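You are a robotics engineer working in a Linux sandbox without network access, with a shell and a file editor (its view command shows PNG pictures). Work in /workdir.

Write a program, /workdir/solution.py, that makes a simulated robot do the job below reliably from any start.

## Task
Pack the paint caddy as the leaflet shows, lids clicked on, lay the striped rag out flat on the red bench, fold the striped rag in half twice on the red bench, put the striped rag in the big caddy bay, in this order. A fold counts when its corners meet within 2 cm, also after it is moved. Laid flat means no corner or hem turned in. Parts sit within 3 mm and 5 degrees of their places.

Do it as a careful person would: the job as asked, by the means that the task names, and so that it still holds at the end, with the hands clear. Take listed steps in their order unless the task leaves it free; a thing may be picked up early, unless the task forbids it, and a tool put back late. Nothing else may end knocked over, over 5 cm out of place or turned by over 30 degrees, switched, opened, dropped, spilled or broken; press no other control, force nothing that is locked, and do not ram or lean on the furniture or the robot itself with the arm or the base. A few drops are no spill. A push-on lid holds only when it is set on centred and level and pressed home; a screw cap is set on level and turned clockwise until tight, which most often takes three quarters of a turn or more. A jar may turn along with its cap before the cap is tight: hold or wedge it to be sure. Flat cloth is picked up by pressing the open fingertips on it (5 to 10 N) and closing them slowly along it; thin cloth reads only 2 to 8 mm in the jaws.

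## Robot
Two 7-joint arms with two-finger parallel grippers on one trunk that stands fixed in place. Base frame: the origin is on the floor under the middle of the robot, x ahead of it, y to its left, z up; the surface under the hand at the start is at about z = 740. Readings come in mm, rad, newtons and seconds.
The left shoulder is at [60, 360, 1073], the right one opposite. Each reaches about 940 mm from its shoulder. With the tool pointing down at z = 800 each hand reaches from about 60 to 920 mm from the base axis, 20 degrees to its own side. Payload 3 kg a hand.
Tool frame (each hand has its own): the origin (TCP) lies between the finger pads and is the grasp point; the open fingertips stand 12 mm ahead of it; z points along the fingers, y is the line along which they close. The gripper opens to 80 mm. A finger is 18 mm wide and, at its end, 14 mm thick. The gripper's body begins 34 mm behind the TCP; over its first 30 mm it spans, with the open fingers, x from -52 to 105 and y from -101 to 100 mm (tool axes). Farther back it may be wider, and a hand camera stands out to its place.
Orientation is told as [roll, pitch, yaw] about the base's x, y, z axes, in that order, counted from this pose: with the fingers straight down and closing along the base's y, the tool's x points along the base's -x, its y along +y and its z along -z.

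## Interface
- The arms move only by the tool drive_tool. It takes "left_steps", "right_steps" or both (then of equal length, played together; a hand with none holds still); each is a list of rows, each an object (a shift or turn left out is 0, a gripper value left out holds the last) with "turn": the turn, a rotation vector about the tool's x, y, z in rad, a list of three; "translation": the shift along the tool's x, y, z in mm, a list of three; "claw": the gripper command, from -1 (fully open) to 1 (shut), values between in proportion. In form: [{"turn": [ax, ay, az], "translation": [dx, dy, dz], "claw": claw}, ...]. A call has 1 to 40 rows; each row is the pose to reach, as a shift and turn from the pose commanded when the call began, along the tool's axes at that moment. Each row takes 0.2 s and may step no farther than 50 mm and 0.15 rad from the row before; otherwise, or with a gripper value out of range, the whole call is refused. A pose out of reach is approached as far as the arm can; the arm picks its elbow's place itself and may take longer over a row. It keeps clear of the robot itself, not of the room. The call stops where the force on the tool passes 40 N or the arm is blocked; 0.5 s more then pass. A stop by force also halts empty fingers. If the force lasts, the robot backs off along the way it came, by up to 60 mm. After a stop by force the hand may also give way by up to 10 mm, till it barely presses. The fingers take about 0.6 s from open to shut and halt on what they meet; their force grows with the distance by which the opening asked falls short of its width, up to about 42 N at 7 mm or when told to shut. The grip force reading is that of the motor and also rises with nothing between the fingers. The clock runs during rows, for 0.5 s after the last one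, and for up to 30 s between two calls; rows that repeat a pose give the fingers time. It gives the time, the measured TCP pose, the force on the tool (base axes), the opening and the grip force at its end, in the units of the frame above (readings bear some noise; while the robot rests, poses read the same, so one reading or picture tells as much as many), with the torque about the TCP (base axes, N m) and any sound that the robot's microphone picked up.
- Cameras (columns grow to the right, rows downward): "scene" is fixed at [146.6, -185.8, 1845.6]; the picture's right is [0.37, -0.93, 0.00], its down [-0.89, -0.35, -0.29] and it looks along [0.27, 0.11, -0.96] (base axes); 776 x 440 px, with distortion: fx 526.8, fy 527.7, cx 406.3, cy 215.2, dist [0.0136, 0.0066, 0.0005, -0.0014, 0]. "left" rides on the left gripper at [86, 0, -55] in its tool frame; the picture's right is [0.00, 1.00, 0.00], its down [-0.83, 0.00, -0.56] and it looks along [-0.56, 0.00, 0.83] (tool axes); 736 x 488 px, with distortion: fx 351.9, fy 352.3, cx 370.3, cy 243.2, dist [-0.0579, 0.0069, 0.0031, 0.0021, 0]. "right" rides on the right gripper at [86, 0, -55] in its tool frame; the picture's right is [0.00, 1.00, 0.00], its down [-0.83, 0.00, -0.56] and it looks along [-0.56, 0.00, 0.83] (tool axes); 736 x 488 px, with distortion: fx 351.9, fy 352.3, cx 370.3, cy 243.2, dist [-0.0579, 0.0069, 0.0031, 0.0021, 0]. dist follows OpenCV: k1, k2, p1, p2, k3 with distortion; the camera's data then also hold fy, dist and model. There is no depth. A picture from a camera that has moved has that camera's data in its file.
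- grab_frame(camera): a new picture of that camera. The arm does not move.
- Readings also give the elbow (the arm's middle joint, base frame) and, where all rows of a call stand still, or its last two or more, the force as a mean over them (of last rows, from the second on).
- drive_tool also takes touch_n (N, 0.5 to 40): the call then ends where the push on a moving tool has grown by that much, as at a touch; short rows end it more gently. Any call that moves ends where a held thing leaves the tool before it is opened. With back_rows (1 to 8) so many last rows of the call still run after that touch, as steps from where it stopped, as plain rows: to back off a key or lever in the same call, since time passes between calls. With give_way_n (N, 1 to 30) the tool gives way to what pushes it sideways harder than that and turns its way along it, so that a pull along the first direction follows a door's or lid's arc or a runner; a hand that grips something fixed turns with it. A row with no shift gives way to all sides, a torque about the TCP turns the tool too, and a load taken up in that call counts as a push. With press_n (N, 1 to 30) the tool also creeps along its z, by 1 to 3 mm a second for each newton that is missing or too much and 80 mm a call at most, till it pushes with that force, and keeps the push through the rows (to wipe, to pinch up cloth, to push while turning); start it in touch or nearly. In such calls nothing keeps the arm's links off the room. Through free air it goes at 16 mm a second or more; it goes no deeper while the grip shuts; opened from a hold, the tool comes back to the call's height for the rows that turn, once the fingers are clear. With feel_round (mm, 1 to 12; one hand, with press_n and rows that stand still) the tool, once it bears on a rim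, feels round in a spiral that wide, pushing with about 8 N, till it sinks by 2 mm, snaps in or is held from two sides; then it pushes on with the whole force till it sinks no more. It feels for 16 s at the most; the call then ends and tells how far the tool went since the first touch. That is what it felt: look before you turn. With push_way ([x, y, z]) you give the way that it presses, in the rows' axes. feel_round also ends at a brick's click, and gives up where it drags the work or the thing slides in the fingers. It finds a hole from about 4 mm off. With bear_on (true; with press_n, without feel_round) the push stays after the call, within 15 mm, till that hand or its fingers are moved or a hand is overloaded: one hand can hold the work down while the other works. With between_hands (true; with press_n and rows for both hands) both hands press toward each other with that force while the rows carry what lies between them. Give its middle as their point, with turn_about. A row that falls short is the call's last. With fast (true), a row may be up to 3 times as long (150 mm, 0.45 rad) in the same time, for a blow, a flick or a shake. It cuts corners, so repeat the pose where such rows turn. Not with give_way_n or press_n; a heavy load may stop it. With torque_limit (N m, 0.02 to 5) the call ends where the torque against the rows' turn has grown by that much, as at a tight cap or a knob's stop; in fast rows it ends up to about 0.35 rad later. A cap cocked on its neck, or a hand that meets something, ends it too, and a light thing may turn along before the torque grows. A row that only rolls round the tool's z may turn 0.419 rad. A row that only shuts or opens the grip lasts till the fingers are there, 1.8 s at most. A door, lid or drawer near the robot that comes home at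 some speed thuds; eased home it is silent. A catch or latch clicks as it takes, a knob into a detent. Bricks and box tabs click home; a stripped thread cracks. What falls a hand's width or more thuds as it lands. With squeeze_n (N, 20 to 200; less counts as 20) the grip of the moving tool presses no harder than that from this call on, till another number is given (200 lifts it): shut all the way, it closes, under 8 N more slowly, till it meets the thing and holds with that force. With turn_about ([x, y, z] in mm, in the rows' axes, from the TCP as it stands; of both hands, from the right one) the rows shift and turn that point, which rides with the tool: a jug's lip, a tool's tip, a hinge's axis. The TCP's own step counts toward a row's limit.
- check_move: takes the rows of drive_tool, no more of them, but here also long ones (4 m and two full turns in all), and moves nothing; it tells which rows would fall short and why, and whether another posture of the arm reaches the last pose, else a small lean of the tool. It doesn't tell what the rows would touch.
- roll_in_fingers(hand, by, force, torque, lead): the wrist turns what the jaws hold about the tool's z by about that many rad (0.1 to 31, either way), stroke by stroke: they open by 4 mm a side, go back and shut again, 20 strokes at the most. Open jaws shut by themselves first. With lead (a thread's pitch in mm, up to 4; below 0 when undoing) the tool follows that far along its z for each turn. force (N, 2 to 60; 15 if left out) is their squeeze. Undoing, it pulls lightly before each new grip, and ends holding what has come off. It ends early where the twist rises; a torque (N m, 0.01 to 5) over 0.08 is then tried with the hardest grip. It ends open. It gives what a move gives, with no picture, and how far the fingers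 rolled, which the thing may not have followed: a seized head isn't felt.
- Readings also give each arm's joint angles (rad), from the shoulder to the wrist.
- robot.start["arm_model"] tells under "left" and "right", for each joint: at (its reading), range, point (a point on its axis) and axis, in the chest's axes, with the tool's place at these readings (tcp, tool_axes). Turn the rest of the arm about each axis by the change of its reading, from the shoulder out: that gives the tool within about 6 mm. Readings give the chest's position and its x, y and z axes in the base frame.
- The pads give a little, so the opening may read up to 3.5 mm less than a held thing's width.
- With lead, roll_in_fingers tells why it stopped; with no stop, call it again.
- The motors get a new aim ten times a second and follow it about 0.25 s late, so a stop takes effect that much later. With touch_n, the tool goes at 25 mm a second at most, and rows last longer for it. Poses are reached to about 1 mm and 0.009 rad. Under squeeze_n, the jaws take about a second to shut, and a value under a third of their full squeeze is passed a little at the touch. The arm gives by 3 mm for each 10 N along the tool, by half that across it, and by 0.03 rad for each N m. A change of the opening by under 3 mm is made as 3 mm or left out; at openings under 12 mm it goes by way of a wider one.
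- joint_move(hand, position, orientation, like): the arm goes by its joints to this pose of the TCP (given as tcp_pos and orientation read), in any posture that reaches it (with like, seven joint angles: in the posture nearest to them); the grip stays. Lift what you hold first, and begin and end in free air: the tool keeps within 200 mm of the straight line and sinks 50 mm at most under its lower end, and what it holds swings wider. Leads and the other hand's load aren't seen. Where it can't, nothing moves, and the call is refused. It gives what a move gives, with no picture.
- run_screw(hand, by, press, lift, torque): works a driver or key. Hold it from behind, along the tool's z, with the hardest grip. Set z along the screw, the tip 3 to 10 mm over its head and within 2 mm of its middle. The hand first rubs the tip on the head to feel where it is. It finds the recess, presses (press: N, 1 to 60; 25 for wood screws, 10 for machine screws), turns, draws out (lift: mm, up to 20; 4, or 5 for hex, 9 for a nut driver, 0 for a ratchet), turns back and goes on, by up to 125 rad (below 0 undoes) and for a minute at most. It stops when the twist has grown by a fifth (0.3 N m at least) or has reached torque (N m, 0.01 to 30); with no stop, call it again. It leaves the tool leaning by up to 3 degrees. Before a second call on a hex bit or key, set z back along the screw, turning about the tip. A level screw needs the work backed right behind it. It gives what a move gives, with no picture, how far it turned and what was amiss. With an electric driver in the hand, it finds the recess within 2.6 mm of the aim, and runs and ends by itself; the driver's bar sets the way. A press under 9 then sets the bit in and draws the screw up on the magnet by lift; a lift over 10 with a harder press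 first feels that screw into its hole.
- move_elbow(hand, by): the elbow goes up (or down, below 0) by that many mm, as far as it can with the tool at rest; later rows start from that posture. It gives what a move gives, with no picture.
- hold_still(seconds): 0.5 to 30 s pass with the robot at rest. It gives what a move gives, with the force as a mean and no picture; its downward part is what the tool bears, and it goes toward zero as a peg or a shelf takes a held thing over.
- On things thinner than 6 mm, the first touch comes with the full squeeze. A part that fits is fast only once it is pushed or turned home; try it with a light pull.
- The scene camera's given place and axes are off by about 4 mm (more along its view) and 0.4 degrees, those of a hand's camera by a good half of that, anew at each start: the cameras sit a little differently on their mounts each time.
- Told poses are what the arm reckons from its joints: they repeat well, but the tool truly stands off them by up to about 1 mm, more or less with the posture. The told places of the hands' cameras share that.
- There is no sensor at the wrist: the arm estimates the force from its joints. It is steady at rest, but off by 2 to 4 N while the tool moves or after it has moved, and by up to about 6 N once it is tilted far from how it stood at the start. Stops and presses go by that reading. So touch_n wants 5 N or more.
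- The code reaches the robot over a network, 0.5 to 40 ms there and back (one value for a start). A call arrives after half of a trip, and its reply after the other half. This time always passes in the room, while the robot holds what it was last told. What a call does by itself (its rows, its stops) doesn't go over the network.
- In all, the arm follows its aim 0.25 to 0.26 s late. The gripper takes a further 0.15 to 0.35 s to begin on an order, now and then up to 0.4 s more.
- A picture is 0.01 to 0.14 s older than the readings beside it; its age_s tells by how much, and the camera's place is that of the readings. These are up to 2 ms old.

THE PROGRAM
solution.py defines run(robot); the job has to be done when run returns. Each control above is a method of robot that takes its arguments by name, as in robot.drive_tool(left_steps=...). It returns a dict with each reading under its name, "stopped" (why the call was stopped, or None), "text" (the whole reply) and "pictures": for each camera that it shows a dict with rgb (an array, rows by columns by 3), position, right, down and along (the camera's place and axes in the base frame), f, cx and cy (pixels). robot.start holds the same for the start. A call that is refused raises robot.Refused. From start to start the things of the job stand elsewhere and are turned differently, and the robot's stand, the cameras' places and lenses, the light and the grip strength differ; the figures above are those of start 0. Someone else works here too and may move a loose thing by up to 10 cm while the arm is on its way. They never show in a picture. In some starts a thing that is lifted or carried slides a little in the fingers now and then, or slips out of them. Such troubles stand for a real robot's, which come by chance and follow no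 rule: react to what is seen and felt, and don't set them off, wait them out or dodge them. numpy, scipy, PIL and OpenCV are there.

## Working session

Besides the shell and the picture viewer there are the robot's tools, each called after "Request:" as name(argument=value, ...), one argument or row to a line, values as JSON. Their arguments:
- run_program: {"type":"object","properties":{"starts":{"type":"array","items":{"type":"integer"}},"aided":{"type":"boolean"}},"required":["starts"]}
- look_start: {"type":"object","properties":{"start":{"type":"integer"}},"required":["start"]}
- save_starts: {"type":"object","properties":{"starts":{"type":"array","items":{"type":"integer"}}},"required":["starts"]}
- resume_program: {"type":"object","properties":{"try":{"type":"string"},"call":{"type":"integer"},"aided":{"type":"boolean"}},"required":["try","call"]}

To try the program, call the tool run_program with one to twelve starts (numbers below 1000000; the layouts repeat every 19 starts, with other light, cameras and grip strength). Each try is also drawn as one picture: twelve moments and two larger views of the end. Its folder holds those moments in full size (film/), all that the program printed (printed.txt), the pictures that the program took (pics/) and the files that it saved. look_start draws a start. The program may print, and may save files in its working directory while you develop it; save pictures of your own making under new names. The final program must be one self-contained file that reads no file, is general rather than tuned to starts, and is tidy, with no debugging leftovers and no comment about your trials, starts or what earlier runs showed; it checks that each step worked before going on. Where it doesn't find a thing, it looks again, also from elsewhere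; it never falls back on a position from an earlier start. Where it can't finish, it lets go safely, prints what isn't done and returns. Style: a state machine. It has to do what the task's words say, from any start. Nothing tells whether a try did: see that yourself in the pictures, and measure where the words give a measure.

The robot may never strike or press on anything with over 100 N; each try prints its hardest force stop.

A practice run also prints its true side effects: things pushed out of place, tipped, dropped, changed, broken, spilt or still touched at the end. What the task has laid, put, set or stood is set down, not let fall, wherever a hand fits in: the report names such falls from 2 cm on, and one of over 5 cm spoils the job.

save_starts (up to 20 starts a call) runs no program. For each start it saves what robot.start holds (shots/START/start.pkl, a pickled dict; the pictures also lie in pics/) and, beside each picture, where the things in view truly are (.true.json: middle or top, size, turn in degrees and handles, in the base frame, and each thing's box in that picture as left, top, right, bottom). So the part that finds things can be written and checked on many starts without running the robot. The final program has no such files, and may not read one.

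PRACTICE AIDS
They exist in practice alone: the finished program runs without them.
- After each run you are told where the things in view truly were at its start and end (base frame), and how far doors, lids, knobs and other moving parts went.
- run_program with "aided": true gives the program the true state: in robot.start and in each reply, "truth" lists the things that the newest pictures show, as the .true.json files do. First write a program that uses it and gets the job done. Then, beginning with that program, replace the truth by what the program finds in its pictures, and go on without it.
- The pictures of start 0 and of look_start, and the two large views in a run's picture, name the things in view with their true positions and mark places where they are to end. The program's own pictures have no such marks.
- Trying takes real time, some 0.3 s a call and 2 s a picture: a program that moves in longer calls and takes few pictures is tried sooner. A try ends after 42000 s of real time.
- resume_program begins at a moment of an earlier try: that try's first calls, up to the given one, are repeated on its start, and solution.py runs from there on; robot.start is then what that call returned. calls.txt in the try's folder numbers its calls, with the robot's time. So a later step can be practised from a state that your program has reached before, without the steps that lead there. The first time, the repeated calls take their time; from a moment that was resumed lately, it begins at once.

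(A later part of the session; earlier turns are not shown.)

```bash
cd /workdir && cat parts/30_cell.py parts/45_cloth.py
```

```text
# ---------------------------------------------------------------- the workplace

class State(enum.Enum):
    SURVEY = enum.auto()
    CHOOSE = enum.auto()
    SEARCH = enum.auto()
    NUDGE = enum.auto()
    PICK = enum.auto()
    SET_DOWN = enum.auto()
    SEAT_POT = enum.auto()
    FIT_LID = enum.auto()
    LAY_BRUSH = enum.auto()
    TRIM_BRUSH = enum.auto()
    CHECK_CADDY = enum.auto()
    READ_RAG = enum.auto()
    HANG_RAG = enum.auto()
    SPAN_RAG = enum.auto()
    SPREAD_RAG = enum.auto()
    SMOOTH_RAG = enum.auto()
    DRAW_RAG = enum.auto()
    FOLD_ONCE = enum.auto()
    FOLD_TWICE = enum.auto()
    UNCURL_RAG = enum.auto()
    TURN_RAG = enum.auto()
    STOW_RAG = enum.auto()
    CENTRE_RAG = enum.auto()
    CHECK_BAY = enum.auto()
    RECOVER = enum.auto()
    GIVE_UP = enum.auto()
    DONE = enum.auto()


BENCH_HALF = np.array([350.0, 625.0])
BARE = (BENCH, RED)
NOT_BARE = votes(set(range(HIDDEN)) - set(BARE))
BENCH_PATTERN = [(border(*(BENCH_HALF + gap), 30), votes(BARE) if gap < 0 else NOT_BARE, 1.0) for gap in (-14, -4, 4, 14)]
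# The leaflet's frame: the origin is the middle of its lower edge, and it leans back along x.
PAPER = votes((WHITE, WOOD))
LEAFLET_PATTERN = [(patch(4, 16, -204, 204, 2, 24), PAPER, 3.0), (patch(60, 180, -200, 200, 3, 10), PAPER, 2.0),
                   (patch(-14, -5, -204, 204, 2, 24), votes(BARE), 3.0),
                   (patch(4, 60, -218, 218, 5, 2), votes(BARE), 1.5)]
LEAFLET_SLOPE, LEAFLET_TOP = 1.9, BENCH_Z + 265
LEAFLET_POINTS = np.array([(x, y, min(BENCH_Z + 10 + LEAFLET_SLOPE * x, LEAFLET_TOP))
                           for x, y in patch(0, 195, -210, 210, 14, 22)])
CADDY_POINTS = np.array([at(xy, CADDY_TOP) for xy in np.vstack(
    [border(139, 164, 36), patch(-139, 139, -112, -26, 28, 7)])])
OVERVIEWS = [{"left": ((572, 150, 1180), (0, 0.75, 0)), "right": ((586, -380, 1184), (0, 0.8, 0))},
             {"left": ((570, 360, 1180), (0, 0.4, 0)), "right": ((510, -220, 1180), (0, 0.4, 0))},
             {"left": ((668, 450, 1126), (-0.3, 0.55, 0)), "right": ((460, -80, 1150), (0.3, 0.6, 0))}]
PARKING = {"left": (np.array([400.0, 680.0, 1000.0]), attitude(0.5)),
           "right": (np.array([560.0, -400.0, 1070.0]), attitude(0.0, 0.35, 0.45))}


class Workplace:
    """The robot, and what it has found out about the bench and the things on it."""

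    def __init__(self, robot):
        self.robot = robot
        self.arms = Arms(robot)
        self.mounts, self.gains, self.doubts = {}, {}, 0
        self.bench = self.caddy = self.leaflet = None
        self.things = {}
        self.packed = set()
        self.busy = []
        self.grid = Grid((620, 0), 760, 4.0)
        self.bare = np.zeros(self.grid.xy.shape[:2], bool)
        self.clutter = np.zeros((0, 3))

    def look(self, hand):
        picture = self.robot.grab_frame(camera=hand)["pictures"][hand]
        if hand not in self.gains:
            self.gains[hand] = white_balance(picture["rgb"])
        return View(picture, self.arms.width(hand), self.mounts.get(hand, np.zeros(6)), self.gains[hand])

    def look_at(self, hand, target, distance, axes):
        """Point the hand's camera at a place from this distance and take a picture."""
        place = target - axes @ (CAMERA_PLACE + distance * CAMERA_AXES[2])
        outward = unit(at(place - SHOULDER[hand], 0))
        for _ in range(60):
            span = stretch(hand, place, axes)
            if WRIST_NEAR + 15 < span < WRIST_FAR - 10 and clearance(place, axes, JAW, self.obstacles()) > 25:
                break
            place = place + (8 * outward if span <= WRIST_NEAR + 15 else 3 * UP - 8 * outward)
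        self.go(hand, place, axes, opening=JAW)
        return self.look(hand)

    def overview(self, number):
        """A picture from each hand, high above the bench; each number gives other points of view."""
        rounds, index = divmod(number, len(OVERVIEWS))
        aside = 25.0 * min(rounds, 1) * heading(math.pi + 1.2 * math.sin(2.4 * rounds))
        self.arms.travel({hand: self.way(hand, place + at(aside, 0), attitude(*turn))
                          for hand, (place, turn) in OVERVIEWS[index].items()}, opening=JAW)
        return [self.look(hand) for hand in HANDS]

    def goal(self, name):
        """A pot, a lid or the brush where the leaflet shows it."""
        kind, paint = name
        spot, z = {"pot": (HOLES.get(paint), CADDY_FLOOR + 31), "lid": (HOLES.get(paint), CADDY_FLOOR + 60),
                   "brush": (SLOT_MIDDLE, SLOT_FLOOR + BRUSH_THICK / 2)}[kind]
        return Thing(kind, paint, at(placed(self.caddy, spot), z), turned(UP * self.caddy[2]))

    def ground(self, xy):
        """Height of what a thing at this place stands on."""
        local = within(self.caddy, xy[:2])
        if (abs(local) > CADDY_HALF).any():
            return BENCH_Z
        return CADDY_FLOOR if (abs(local - BAY_MIDDLE) < BAY_HALF).all() else CADDY_TOP

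    def on_bench(self, points, margin):
        return (abs(within(self.bench, points)[..., :2]) < BENCH_HALF - margin).all(axis=-1)

    def beside_caddy(self, points):
        """Distance of points from the caddy's sides."""
        return np.linalg.norm(np.maximum(abs(within(self.caddy, points)[..., :2]) - CADDY_HALF, 0), axis=-1)

    def beside_leaflet(self, points):
        local = within(self.leaflet, points)[..., :2] - (100, 0)
        return np.linalg.norm(np.maximum(abs(local) - (100, 210), 0), axis=-1)

    def room(self, points):
        """Distance of points from the bench's edges, the caddy and the leaflet."""
        inside = (BENCH_HALF - abs(within(self.bench, points)[..., :2])).min(axis=-1)
        return np.min([inside, self.beside_caddy(points), self.beside_leaflet(points)], axis=0)

    def above_furniture(self, points):
        """How well points in space keep clear of the caddy and the leaflet."""
        height = points[..., 2]
        before = (height - BENCH_Z - 10) / LEAFLET_SLOPE - within(self.leaflet, points)[..., 0]
        leaflet = np.max([self.beside_leaflet(points), before, height - LEAFLET_TOP], axis=0) - 11
        return np.minimum(leaflet, np.maximum(self.beside_caddy(points), 2 * (height - CADDY_TOP)))

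    def obstacles(self, without=None):
        parts = [self.clutter, np.array([[0.0, 0.0, 0.0]])]
        parts += [thing.outline() for name, thing in self.things.items() if name != without]
        parts += [self.goal(name).outline() for name in self.packed if name != without]
        parts += [placed(pose, points) for pose, points in ((self.caddy, CADDY_POINTS), (self.leaflet, LEAFLET_POINTS))
                  if pose is not None]
        return np.vstack(parts)

    def lifted(self, place, axes, opening):
        """The lowest place above this one at which the hand is clear of everything."""
        points = self.obstacles()
        while clearance(place, axes, opening, points) < 6:
            place = place + 2 * UP
        return place

    def way(self, hand, place, axes, load=None):
        """The lowest route on which the hand and its load pass over everything."""
        points = self.obstacles(load.name if load else None)
        start = self.arms.aim[hand][0]
        floor = BENCH_Z + 60 if norm((place - start)[:2]) > 15 else BENCH_Z
        for height in np.arange(max(min(start[2], place[2]), floor), BENCH_Z + 330, 10).tolist() + [BENCH_Z + 330]:
            route = self.arms.route(hand, place, axes, height)
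            poses = [(p + share * (q - p), a @ turned(share * turn_between(a, b)))
                     for (p, a), (q, b) in zip(route, route[1:-1]) for share in (0.0, 0.25, 0.5, 0.75, 1.0)]
            if all(self._passes(*pose, points, load) for pose in poses):
                break
        return route

    @staticmethod
    def _passes(place, axes, points, load):
        points = points[(abs(points - place)[:, :2] < 230).all(axis=1) & (points[:, 2] > place[2] - 130)]
        if load is not None:
            shape = load.carried(place, axes).outline()
            low, high = shape.min(axis=0) - (20, 20, 16), shape.max(axis=0) + (20, 20, 1e3)
            if low[2] < BENCH_Z + 10 or ((points > low) & (points < high)).all(axis=1).any():
                return False
        return not len(points) or min(clearance(place, axes, gap, points) for gap in (0, JAW)) > 24

    def go(self, hand, place, axes, load=None, opening=None):
        """Take a hand to a pose while the other one, unless it holds the rag, gets out of its way."""
        routes = {hand: self.way(hand, place, axes, load)}
        other = OTHER[hand]
        aside, facing = PARKING[other]
        aside = aside + (0, SIDE[other] * max(420 - SIDE[other] * (aside - place)[1], 0), 0)
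        if other not in self.busy and norm(self.arms.aim[other][0] - aside) > 20:
            routes[other] = self.way(other, aside, facing)
        self.arms.travel(routes, opening={hand: opening})

    def find_furniture(self, views):
        """Find the bench, the caddy and the leaflet, and blank out the last two; true if all are known."""
        if self.bench is None:
            bench, score = match_pattern(views, BENCH_PATTERN, BENCH_Z, (650, 0), 300,
                                         np.radians(np.arange(-16, 16.1, 1)), 4.0)
            if score < 0.2:
                return False
            self.bench = bench
        caddy, score = max((find_pattern([view], CADDY_PATTERN, CADDY_TOP, self.bench, 520) for view in views[1::2]),
                           key=lambda found: found[1])
        if score < 0.45:
            return False
        self.caddy = caddy
        for view in views:
            self.hide_caddy(view)
        if self.leaflet is None:
            leaflet, score = match_pattern(views, LEAFLET_PATTERN, BENCH_Z, self.bench, 520,
                                           self.bench[2] + np.radians(np.arange(-40, 40.1, 2)), 4.0)
            if score < 0.3 or not self.on_bench(placed(leaflet, (100, 0)), 60):
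                return False
            self.leaflet = leaflet
        for view in views:
            self.hide_leaflet(view)
        return True

    def hide_caddy(self, view):
        view.hide(placed(self.caddy, [at(xy, z) for xy in border(*CADDY_HALF, 6) for z in (BENCH_Z, CADDY_TOP)]))

    def hide_leaflet(self, view):
        view.hide(placed(self.leaflet, np.vstack([LEAFLET_POINTS, np.minimum(LEAFLET_POINTS, BENCH_Z)])))

    def find_caddy_from_above(self):
        """Look down into the big bay and note where the caddy is; gives the picture."""
        for distance in (330, 430):
            view = self.look_at("right", at(placed(self.caddy, BAY_MIDDLE + (50, 0)), CADDY_FLOOR), distance,
                                attitude(self.caddy[2], 0.5))
            pose, score = find_pattern([view], CADDY_PATTERN, CADDY_TOP, self.caddy, 130)
            if score > 0.3:
                self.caddy = fit_edges(view, pose, CADDY_EDGES)[0]
                return view
        raise Setback("the caddy is not to be seen")

    def calibrate_camera(self, hand):
        """Find how the hand's camera sits on its mount by looking at the caddy from several sides."""
        target = at(placed(self.caddy, (-20, -50 if hand == "right" else 20)), CADDY_TOP)
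        outward = bearing(target - SHOULDER[hand])
        stands = {"right": ((0.8, 0.35, 330), (0.0, 0.0, 240), (-0.8, 0.35, 300)),
                  "left": ((0.6, 0.0, 400), (0.0, -0.2, 330), (-0.6, 0.0, 400))}[hand]
        views = [self.look_at(hand, target, distance + 25 * self.doubts, attitude(outward + yaw, pitch))
                 for yaw, pitch, distance in stands]
        mount, caddy, agreement = max((calibrate(views, self.caddy, depth) for depth in range(-12, 13, 6)),
                                      key=lambda fit: fit[2])
        if agreement < (0.76 if hand == "right" else 0.58) - 0.08 * self.doubts or norm(mount[:3]) > 22:
            self.doubts += 1
            raise Setback(f"the {hand} camera's pictures of the caddy disagree")
        self.mounts[hand] = mount
        if hand == "right":
            self.caddy = caddy

    def confirm_caddy(self, view, load=None):
        """Refine the caddy's pose in a close picture; false if it is not where it was."""
        blockers = [self.goal(name) for name in self.packed] + ([load] if load else [])
        pose, support, agreement = fit_edges(view, self.caddy, CADDY_EDGES, [b for b in blockers if b.kind in SIZES])
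        needed = (0, 21) if load and load.kind == "brush" else (8, 30)
        if (support < needed).any() or agreement < 0.55 or norm((pose - self.caddy)[:2]) > 6:
            return False
        if support[0] > 15:
            self.caddy = pose
        return True

    def map_bench(self, views):
        """Note where the bench is bare, and take whatever else lies on it for a heap of cloth."""
        cells = self.grid.level(BENCH_Z)
        seen = np.array([view.classes_at(cells) for view in views])
        usable = self.on_bench(cells, 8) & (self.beside_caddy(cells) > 6) & (self.beside_leaflet(cells) > 6)
        self.bare = np.isin(seen, BARE).any(axis=0)
        for thing in self.things.values():
            index = np.round((thing.outline()[:, 1::-1] - self.grid.origin[::-1]) / self.grid.cell).astype(np.int32)
            under = cv2.fillConvexPoly(np.zeros(self.bare.shape, np.uint8), cv2.convexHull(index), 1)
            self.bare |= ndimage.binary_dilation(under, iterations=2)
        heap = ndimage.binary_opening(usable & ~self.bare & (seen != HIDDEN).any(axis=0), iterations=4)
        blobs, count = ndimage.label(heap)
        pale = ndimage.sum_labels((seen == WHITE).any(axis=0), blobs, np.arange(count + 1)) * self.grid.cell ** 2
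        heap &= pale[blobs] > 4000
        depth = ndimage.distance_transform_edt(heap) * self.grid.cell
        self.clutter = np.dstack([self.grid.xy, BENCH_Z + np.minimum(8 + 1.6 * depth, 65)])[::2, ::2][heap[::2, ::2]]
        self.bare = usable & ~heap & (seen != HIDDEN).any(axis=0)

    def retreat(self):
        """Lift the free hands clear, and bring an arm that is stuck or cramped back to an easy posture."""
        arms = self.arms
        for hand in sorted(set(HANDS) - set(self.busy), key=lambda h: -arms.place(h)[2]):
            for outward in (0, 40):
                place = arms.aim[hand][0]
                apart = at(place - arms.aim[OTHER[hand]][0], 0)
                clear = at(place + unit(apart) * np.clip(290 - norm(apart), 0, 50), max(place[2], BENCH_Z + 170))
                with contextlib.suppress(Setback):
                    if norm(clear - place) > 1:
                        arms.move(hand, clear + outward * unit(at(place - SHOULDER[hand], 0)))
                    break
        for hand in HANDS:
            if hand not in self.busy and arms.is_cramped(hand) and arms.place(hand)[2] > BENCH_Z + 75:
                with contextlib.suppress(self.robot.Refused):
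                    arms.unwind(hand, *PARKING[hand])


# ---------------------------------------------------------------- seeing the rag

RAG_LONG, RAG_SHORT, STRIPE_PITCH = 429.0, 292.0, 47.2
QUADRANTS = np.array([(-1, -1), (1, -1), (1, 1), (-1, 1)])


def tint(colours, channel):
    """How far red outweighs another channel."""
    return (colours[..., 0] - colours[..., channel]) / (colours[..., 0] + colours[..., channel] + 1e-3)


def handy(yaw):
    """Of a frame's yaw and its opposite, the one at which the hands can work on its y axis without crossing."""
    return wrap(yaw + math.pi / 4, math.pi) - math.pi / 4


class Outline:
    """The rag's shape from above: of the cells that look like cloth, the patch with the most stripes."""

    def __init__(self, grid, cloth, blue, shown):
        blobs, count = ndimage.label(ndimage.binary_opening(cloth & shown, np.ones((2, 2))))
        striped = ndimage.sum_labels(blue & (blobs > 0), blobs, np.arange(count + 1)) * grid.cell ** 2
        if striped.max() < 150:
            raise Setback("the rag is not to be seen")
        self.grid = grid
        self.mask = ndimage.binary_fill_holes(blobs == striped.argmax())
        self.blue = blue & self.mask
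        contours = cv2.findContours(self.mask.astype(np.uint8), cv2.RETR_EXTERNAL, cv2.CHAIN_APPROX_NONE)[0]
        cells = tuple(max(contours, key=len)[:, 0, ::-1].T)
        self.points = grid.xy[cells]
        self.cut = ndimage.binary_dilation(~shown, iterations=3)[cells]
        self.middle = grid.xy[self.mask].mean(axis=0)
        self.area = self.mask.sum() * grid.cell ** 2
        slope_x, slope_y = np.gradient(cv2.GaussianBlur(self.blue.astype(np.float32), (0, 0), 1.5))
        self.grain = (slope_x + 1j * slope_y) ** 2

    def corners(self, yaw=None):
        """Where its four straightened sides meet, in the order of QUADRANTS for a frame at about this yaw.

        Without a yaw, the frame's x runs along the longer sides.
        """
        middle, size, degrees = cv2.minAreaRect(self.points.astype(np.float32))
        turn = math.radians(degrees) + (math.pi / 2 if size[0] < size[1] else 0.0)
        turn = handy(turn) if yaw is None else yaw + wrap(turn - yaw, math.pi / 2)
        lines = []
        for angle in turn + np.arange(-2, 2) * math.pi / 2:
            out, along = within(np.array([*middle, angle]), self.points).T
            side = (out > out.max() - 30) & (abs(along) < 0.85 * along.max())
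            slope, offset = least_squares(lambda line: line[0] * along[side] + line[1] - out[side] if side.any() else 0,
                                          (0.0, out.max() - 3), loss="soft_l1").x
            normal = heading(angle) - np.clip(slope, -0.3, 0.3) * heading(angle + math.pi / 2)
            lines.append([*normal, normal @ middle + offset + self.grid.cell / 2])
        meeting = np.stack([lines, np.roll(lines, -1, axis=0)], axis=1)
        return np.linalg.solve(meeting[..., :2], meeting[..., 2:])[..., 0]

    def gaps(self, spots):
        """How far the outline stays from each of these spots."""
        return np.linalg.norm(self.points - spots[:, None], axis=2).min(axis=1)

    def bluntness(self, corners):
        """How wide the outline is just behind the tip of each corner; one that is turned in leaves it wide."""
        widths = []
        for corner, outward in zip(corners, pointing(corners)):
            depth, across = within(at(corner, bearing(-outward)), self.points).T
            widths.append(np.ptp(across[depth < depth.min() + 7]))
        return np.array(widths)

    def near(self, spot, reach):
        return np.linalg.norm(self.grid.xy - spot, axis=2) < reach

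    def inward(self, tip):
        return unit(self.grid.xy[self.mask & self.near(tip, 45)].mean(axis=0) - tip)

    def tips(self):
        """Where the outline comes to a point, those most like a corner first."""
        disc = cv2.getStructuringElement(cv2.MORPH_ELLIPSE, (int(22 / self.grid.cell) * 2 + 1,) * 2).astype(np.float32)
        filled = self.grid.read(cv2.filter2D(self.mask.astype(np.float32), -1, disc / disc.sum()), self.points)
        pointed = (filled == ndimage.minimum_filter1d(filled, 31, mode="wrap")) & (filled < 0.47)
        pointed &= ~ndimage.maximum_filter1d(self.cut, 9, mode="wrap")
        merit = np.linalg.norm(self.points - self.middle, axis=1) / 1500 - filled
        return self.points[pointed][np.argsort(-merit[pointed])]

    def stripes(self, spot, reach):
        """The direction of the stripes near a spot; they run along the rag's long sides."""
        return heading(np.angle(self.grain[self.near(spot, reach)].sum()) / 2 + math.pi / 2)

    def hems(self):
        """The long edges that lie open from tip to tip, the cleanest first.

        Each is given as its right tip, its left tip, and the way it faces along the x of the frame between them.
        A long edge runs with the stripes beside it; with no hem turned in, it also keeps their spacing.
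        """
        found, slopes = [], np.arange(-0.2, 0.201, 0.005)
        cells, grain, blue = self.grid.xy[self.mask], self.grain[self.mask], self.blue[self.mask]
        for right, left in itertools.combinations(sorted(self.tips(), key=lambda tip: tip @ (0.35, 1)), 2):
            frame, length = between(right, left), norm(left - right)
            way = -math.copysign(1, within(frame, self.middle)[0])
            out, along = (within(frame, cells) * (way, 1)).T
            close, beside = (-65 < out) & (out < 0), blue & (-105 < out) & (out < -12)
            if not -95 < length - RAG_LONG < 25 or (close & blue).sum() * self.grid.cell ** 2 < 500 or not beside.any():
                continue
            parallel = (grain[close].sum() * np.exp(-2j * frame[2])).real / abs(grain[close]).sum()
            waves = np.exp(2j * math.pi * (out[beside] + 3 - slopes[:, None] * along[beside]) / STRIPE_PITCH).mean(axis=1)
            best = abs(waves).argmax()
            astray = max(abs(np.angle(waves[best])) * STRIPE_PITCH / math.pi, abs(slopes[best]) * length)
            cost = astray + abs(length - RAG_LONG) / 2 - 40 * abs(waves[best]) - 200 * parallel
            if parallel > 0.75 and self.area > 0.4 * RAG_LONG * RAG_SHORT:
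                found.append((cost, right, left, way))
        return [hem[1:] for hem in sorted(found, key=lambda hem: hem[0])]

    def top_corner(self, frame):
        """By its stripes, how far the top layer ends short of a frame's y axis and of its x axis; and their slope.

        The frame lies at the loose corner of the twice folded rag; one long hem of the rag is blue, the other white.
        """
        x, y = within(frame, self.grid.xy[self.blue]).T
        near, slopes = abs(y + 60) < 40, np.arange(-0.25, 0.251, 0.01)
        inner = near & (35 < x) & (x < 120)
        waves = np.exp(2j * math.pi * (x[inner] - slopes[:, None] * y[inner]) / STRIPE_PITCH).sum(axis=1)
        best = abs(waves).argmax()
        first = 3.5 if (near & (x < 25)).sum() * self.grid.cell ** 2 > 150 else -3.5
        short = (np.angle(waves[best]) * STRIPE_PITCH / math.tau - first + 8) % STRIPE_PITCH - 8
        stripe = np.sort(np.append(y[(abs(x - slopes[best] * y - short - first - STRIPE_PITCH) < 2) & (y > -70)], -70))
        return short, -stripe[np.append(np.diff(stripe) > 4, True).argmax()], slopes[best]

    def pattern(self, frame, reach):
        """A pattern, in this frame, by which to find again the part of the outline near the frame's y axis."""
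        local = within(frame, self.grid.xy)
        depth = ndimage.distance_transform_edt(self.mask) + ndimage.distance_transform_edt(~self.mask)
        band = (depth * self.grid.cell < 9) & (abs(local[..., 0]) < reach)
        return [(local[band & self.mask][::7], NOT_BARE, 1.0), (local[band & ~self.mask][::7], votes(BARE), 1.0)]


def side_lengths(corners):
    """Lengths of the two sides along x, and of the two along y."""
    return np.linalg.norm(np.roll(corners, -1, axis=0) - corners, axis=1).reshape(2, 2).T


def pointing(corners):
    """The way that each corner points."""
    return [unit(unit(corner - before) + unit(corner - after))
            for before, corner, after in zip(np.roll(corners, 1, axis=0), corners, np.roll(corners, -1, axis=0))]


def between(right, left):
    """The frame midway between two spots whose y axis runs from the first to the second."""
    return np.array([*(right + left)[:2] / 2, wrap(bearing(left - right) - math.pi / 2)])


def subframe(frame, x, y, yaw=0.0):
    return np.array([*placed(frame, (x, y)), frame[2] + yaw])


def rag_on_bench(site, views):
    grid = Grid(site.bench, 640, 2.0)
    cells = grid.level(BENCH_Z + 3)
    seen = np.array([view.classes_at(cells) for view in views])
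    redness = np.array([tint(view.colours_at(cells), 1) for view in views])
    shown = (seen != HIDDEN) & site.on_bench(cells, 8)
    if not np.isin(seen[shown], BARE).any():
        raise Setback("the bench is not to be seen")
    bare = shown & (redness > 0.58 * np.median(redness[shown & np.isin(seen, BARE)]))
    return Outline(grid, ~bare.any(axis=0), (seen == BLUE).any(axis=0), shown.any(axis=0))


def rag_in_bay(site, view):
    grid = Grid(placed(site.caddy, BAY_MIDDLE), 260, 1.5)
    cells = grid.level(CADDY_FLOOR + 5)
    seen, warmth = view.classes_at(cells), tint(view.colours_at(cells), 2)
    rim = placed(site.caddy, [[at(BAY_MIDDLE + xy, CADDY_TOP) for xy in border(*(BAY_HALF + 3), 20)]])
    shown = (seen != HIDDEN) & (within(site.caddy, grid.xy)[..., 1] > BAY_MIDDLE[1] - BAY_HALF[1] - 10)
    return Outline(grid, warmth < 0.72 * np.median(tint(view.colours_at(rim), 2)), seen == BLUE, shown)
```

```bash
cd /workdir && cat dev/e6.py dev/x7.py dev/v062.py dev/build.sh
```

```text
# ---- dev hooks
_TAB = np.array([[531.0, 46.0], [640.0, 79.0], [627.0, 158.0], [654.0, 35.0], [681.0, 46.0], [681.0, 96.0], [631.0, 196.0], [688.0, 162.0], [731.0, 196.0], [631.0, 46.0], [581.0, 96.0], [581.0, 46.0], [616.0, -42.0], [669.0, 177.0], [631.0, 46.0], [731.0, 196.0], [699.0, 20.0], [679.0, 84.0], [632.0, 85.0]])
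_ch = Folder.check_hold
def _check_hold(self):
    for h in self.site.busy: self.site.robot.grab_frame(camera=h)
    _ch(self)
Folder.check_hold = _check_hold
def _true(f, tag, frame=None):
    t = f.site.robot.truth.get('striped rag')
    if t:
        c = np.array(t['own_corners'], float)
        if frame is not None: c = within(frame, c)
        d = c[:, None] - c
        print('TRUE', tag, c.round().astype(int).tolist(), 'xy', round(np.linalg.norm(d[..., :2], axis=2).max()), '3d', round(np.linalg.norm(d, axis=2).max()), t['lies_open'], t['top_z'])
_ne = Folder.is_neat
def _is_neat(self, loft=1):
    r = _ne(self, loft); o = self.outline
    print('QUAD', self.folds, r, side_lengths(self.corners).round().tolist(), o.gaps(self.corners).round().tolist(), round(o.area / side_lengths(self.corners).mean(axis=1).prod(), 3), o.bluntness(self.corners).round().tolist(), round(self.misfit(loft), 1) if self.folds == 2 and self.has_size() else '', 'lifts', self.lifts)
    if r or self.folds: _true(self, self.folds)
    return r
Folder.is_neat = _is_neat
_rs = run_states
CAP = 5200
def run_states(robot, steps, state):
    def wrap_(k, f):
        def g():
            print('==', k.name, getattr(f.__self__, 'name', ''), round(_tm.time() - robot.t0))
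            if _tm.time() - robot.t0 > CAP and k.name not in ('READ_RAG', 'CHECK_BAY', 'STOW_RAG', 'UNCURL_RAG', 'TURN_RAG', 'FOLD_TWICE', 'CENTRE_RAG', 'DRAW_RAG', 'SMOOTH_RAG'): raise RuntimeError('cap')
            return f()
        return g
    if State.READ_RAG in steps: variant(robot)
    else: robot.layout = int(np.linalg.norm(_TAB - robot.truth['striped rag']['centre'][:2], axis=1).argmin()) if 'striped rag' in robot.truth else 0
    return _rs(robot, {k: wrap_(k, f) for k, f in steps.items()}, state)
def variant(robot): pass

def T(site, tag, frame=None, cam='scene'):
    if cam: site.robot.grab_frame(camera=cam)
    t = site.robot.truth['striped rag']; c = np.array(t['own_corners'], float)
    if frame is not None: c = within(frame, c)
    print('RAG', tag, (c - (0, 0, 740)).round().astype(int).tolist(), t['lies_open'], t['top_z'] - 740, 'w', [site.arms.width(h) for h in HANDS], '#', site.robot.n)
    return c
_fa = Folder.find_again
def _find_again(self, frame, guess, reach):
    l = _fa(self, frame, guess, reach); self.last = l
    print('RAG refound', ((l - guess) * (1, 1, 57.3)).round(1).tolist()); T(self.site, 'mid', l, None)
    return l
Folder.find_again = _find_again
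_lh = Folder.let_hem_go
def _lgo(self, way):
    fr = getattr(self, 'last', None)
    T(self.site, 'over', fr, None)
    if fr is not None: print('RAG hands', [(within(fr, self.arms.place(h)) - (0, 0, 740)).round().tolist() for h in HANDS])
    _lh(self, way)
    T(self.site, 'gone', fr, 'left'); self.site.robot.grab_frame(camera='right')
Folder.let_hem_go = _lgo
_sh = Folder.iron_hem
def _stroke(self, *a):
    _sh(self, *a); T(self.site, 'stroked', subframe(self.last, -a[-1], 0) if len(a) == 3 else None, 'left'); self.last = None
Folder.iron_hem = _stroke
_pt = Folder.pull_taut
def _pull(self, slack):
    fr = between(self.arms.aim['right'][0], self.arms.aim['left'][0]); T(self.site, f"lifted {norm(self.arms.aim['right'][0] - self.arms.aim['left'][0]) / 2:.0f}", fr, 'left')
    r = _pt(self, slack); T(self.site, f'taut {r:.0f}', fr, 'left'); self.site.robot.grab_frame(camera='right')
    return r
Folder.pull_taut = _pull
def go_on(f, state, n):
    steps = dict(FOLD_ONCE=f.fold_over, FOLD_TWICE=f.fold_over)
    for _ in range(n):
        print('==', state.name, round(_tm.time() - f.site.robot.t0), '#', f.site.robot.n)
        if state in (State.DONE, State.HANG_RAG): break
        state = (steps.get(state.name) or getattr(f, state.name.lower()))()
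_lb = Folder.left_behind
def _left(self, source):
    r = _lb(self, source); T(self.site, f'behind {r}', source, 'right')
    return r
Folder.left_behind = _left
_pi = Folder.pinch
def _pinch(self, poses, opening, anchor=(0, 0), check=True):
    _pi(self, poses, opening, anchor, check)
    if not check:
        for h in HANDS: self.site.robot.grab_frame(camera=h)
Folder.pinch = _pinch

CAP = 5400
_un = Folder.uncurl_rag
def _uncurl(self):
    fr = between(self.corners[0], self.corners[3])
    T(self.site, 'curled', fr, None); r = _un(self); T(self.site, 'uncurled', fr, 'left')
    return r
Folder.uncurl_rag = _uncurl
def bayframe(site): return subframe(site.caddy, 0, 0, -math.pi / 2)
_dab = Folder.dab
def _dab2(self, hand, place):
    if hand == 'right': T(self.site, 'laid', bayframe(self.site), 'right')
    _dab(self, hand, place)
Folder.dab = _dab2
_tc = Folder.take_crease
def _take(self, frame, length):
    r = _tc(self, frame, length); T(self.site, f'taken {r[0]:.0f}/{r[1]:.0f}', bayframe(self.site), 'right')
    return r
Folder.take_crease = _take
_st = Folder.stow_rag
def _stow(self):
    site = self.site
    T(site, 'staged', bayframe(site), None)
    return _st(self)
Folder.stow_rag = _stow
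_cb = Folder.check_bay
def _bay(self):
    r = _cb(self)
    if r is State.DONE:
        site = self.site
        T(site, 'bay', bayframe(site), None)
        c = np.array(site.robot.truth['striped rag']['own_corners'], float)[:, :2].mean(axis=0)
        for yaw, pitch, roll, d in [(0.0, 0.6, 0, 200), (0.8, -0.1, 0, 200)]:
            site.look_at('right', at(c, 750), d, attitude(yaw, pitch, roll)); print('CLOSE bay', site.robot.n)
        if _tm.time() - site.robot.t0 < CAP - 1000:
            print('RAG again'); self.folds = 0
            return _cb(self)
    return r
Folder.check_bay = _bay
#!/bin/bash
cd /workdir; cat parts/*.py dev/spy.py "$@" dev/tail.py > solution.py; python3 -c "import ast;ast.parse(open('/workdir/solution.py').read())" && wc -l solution.py
```

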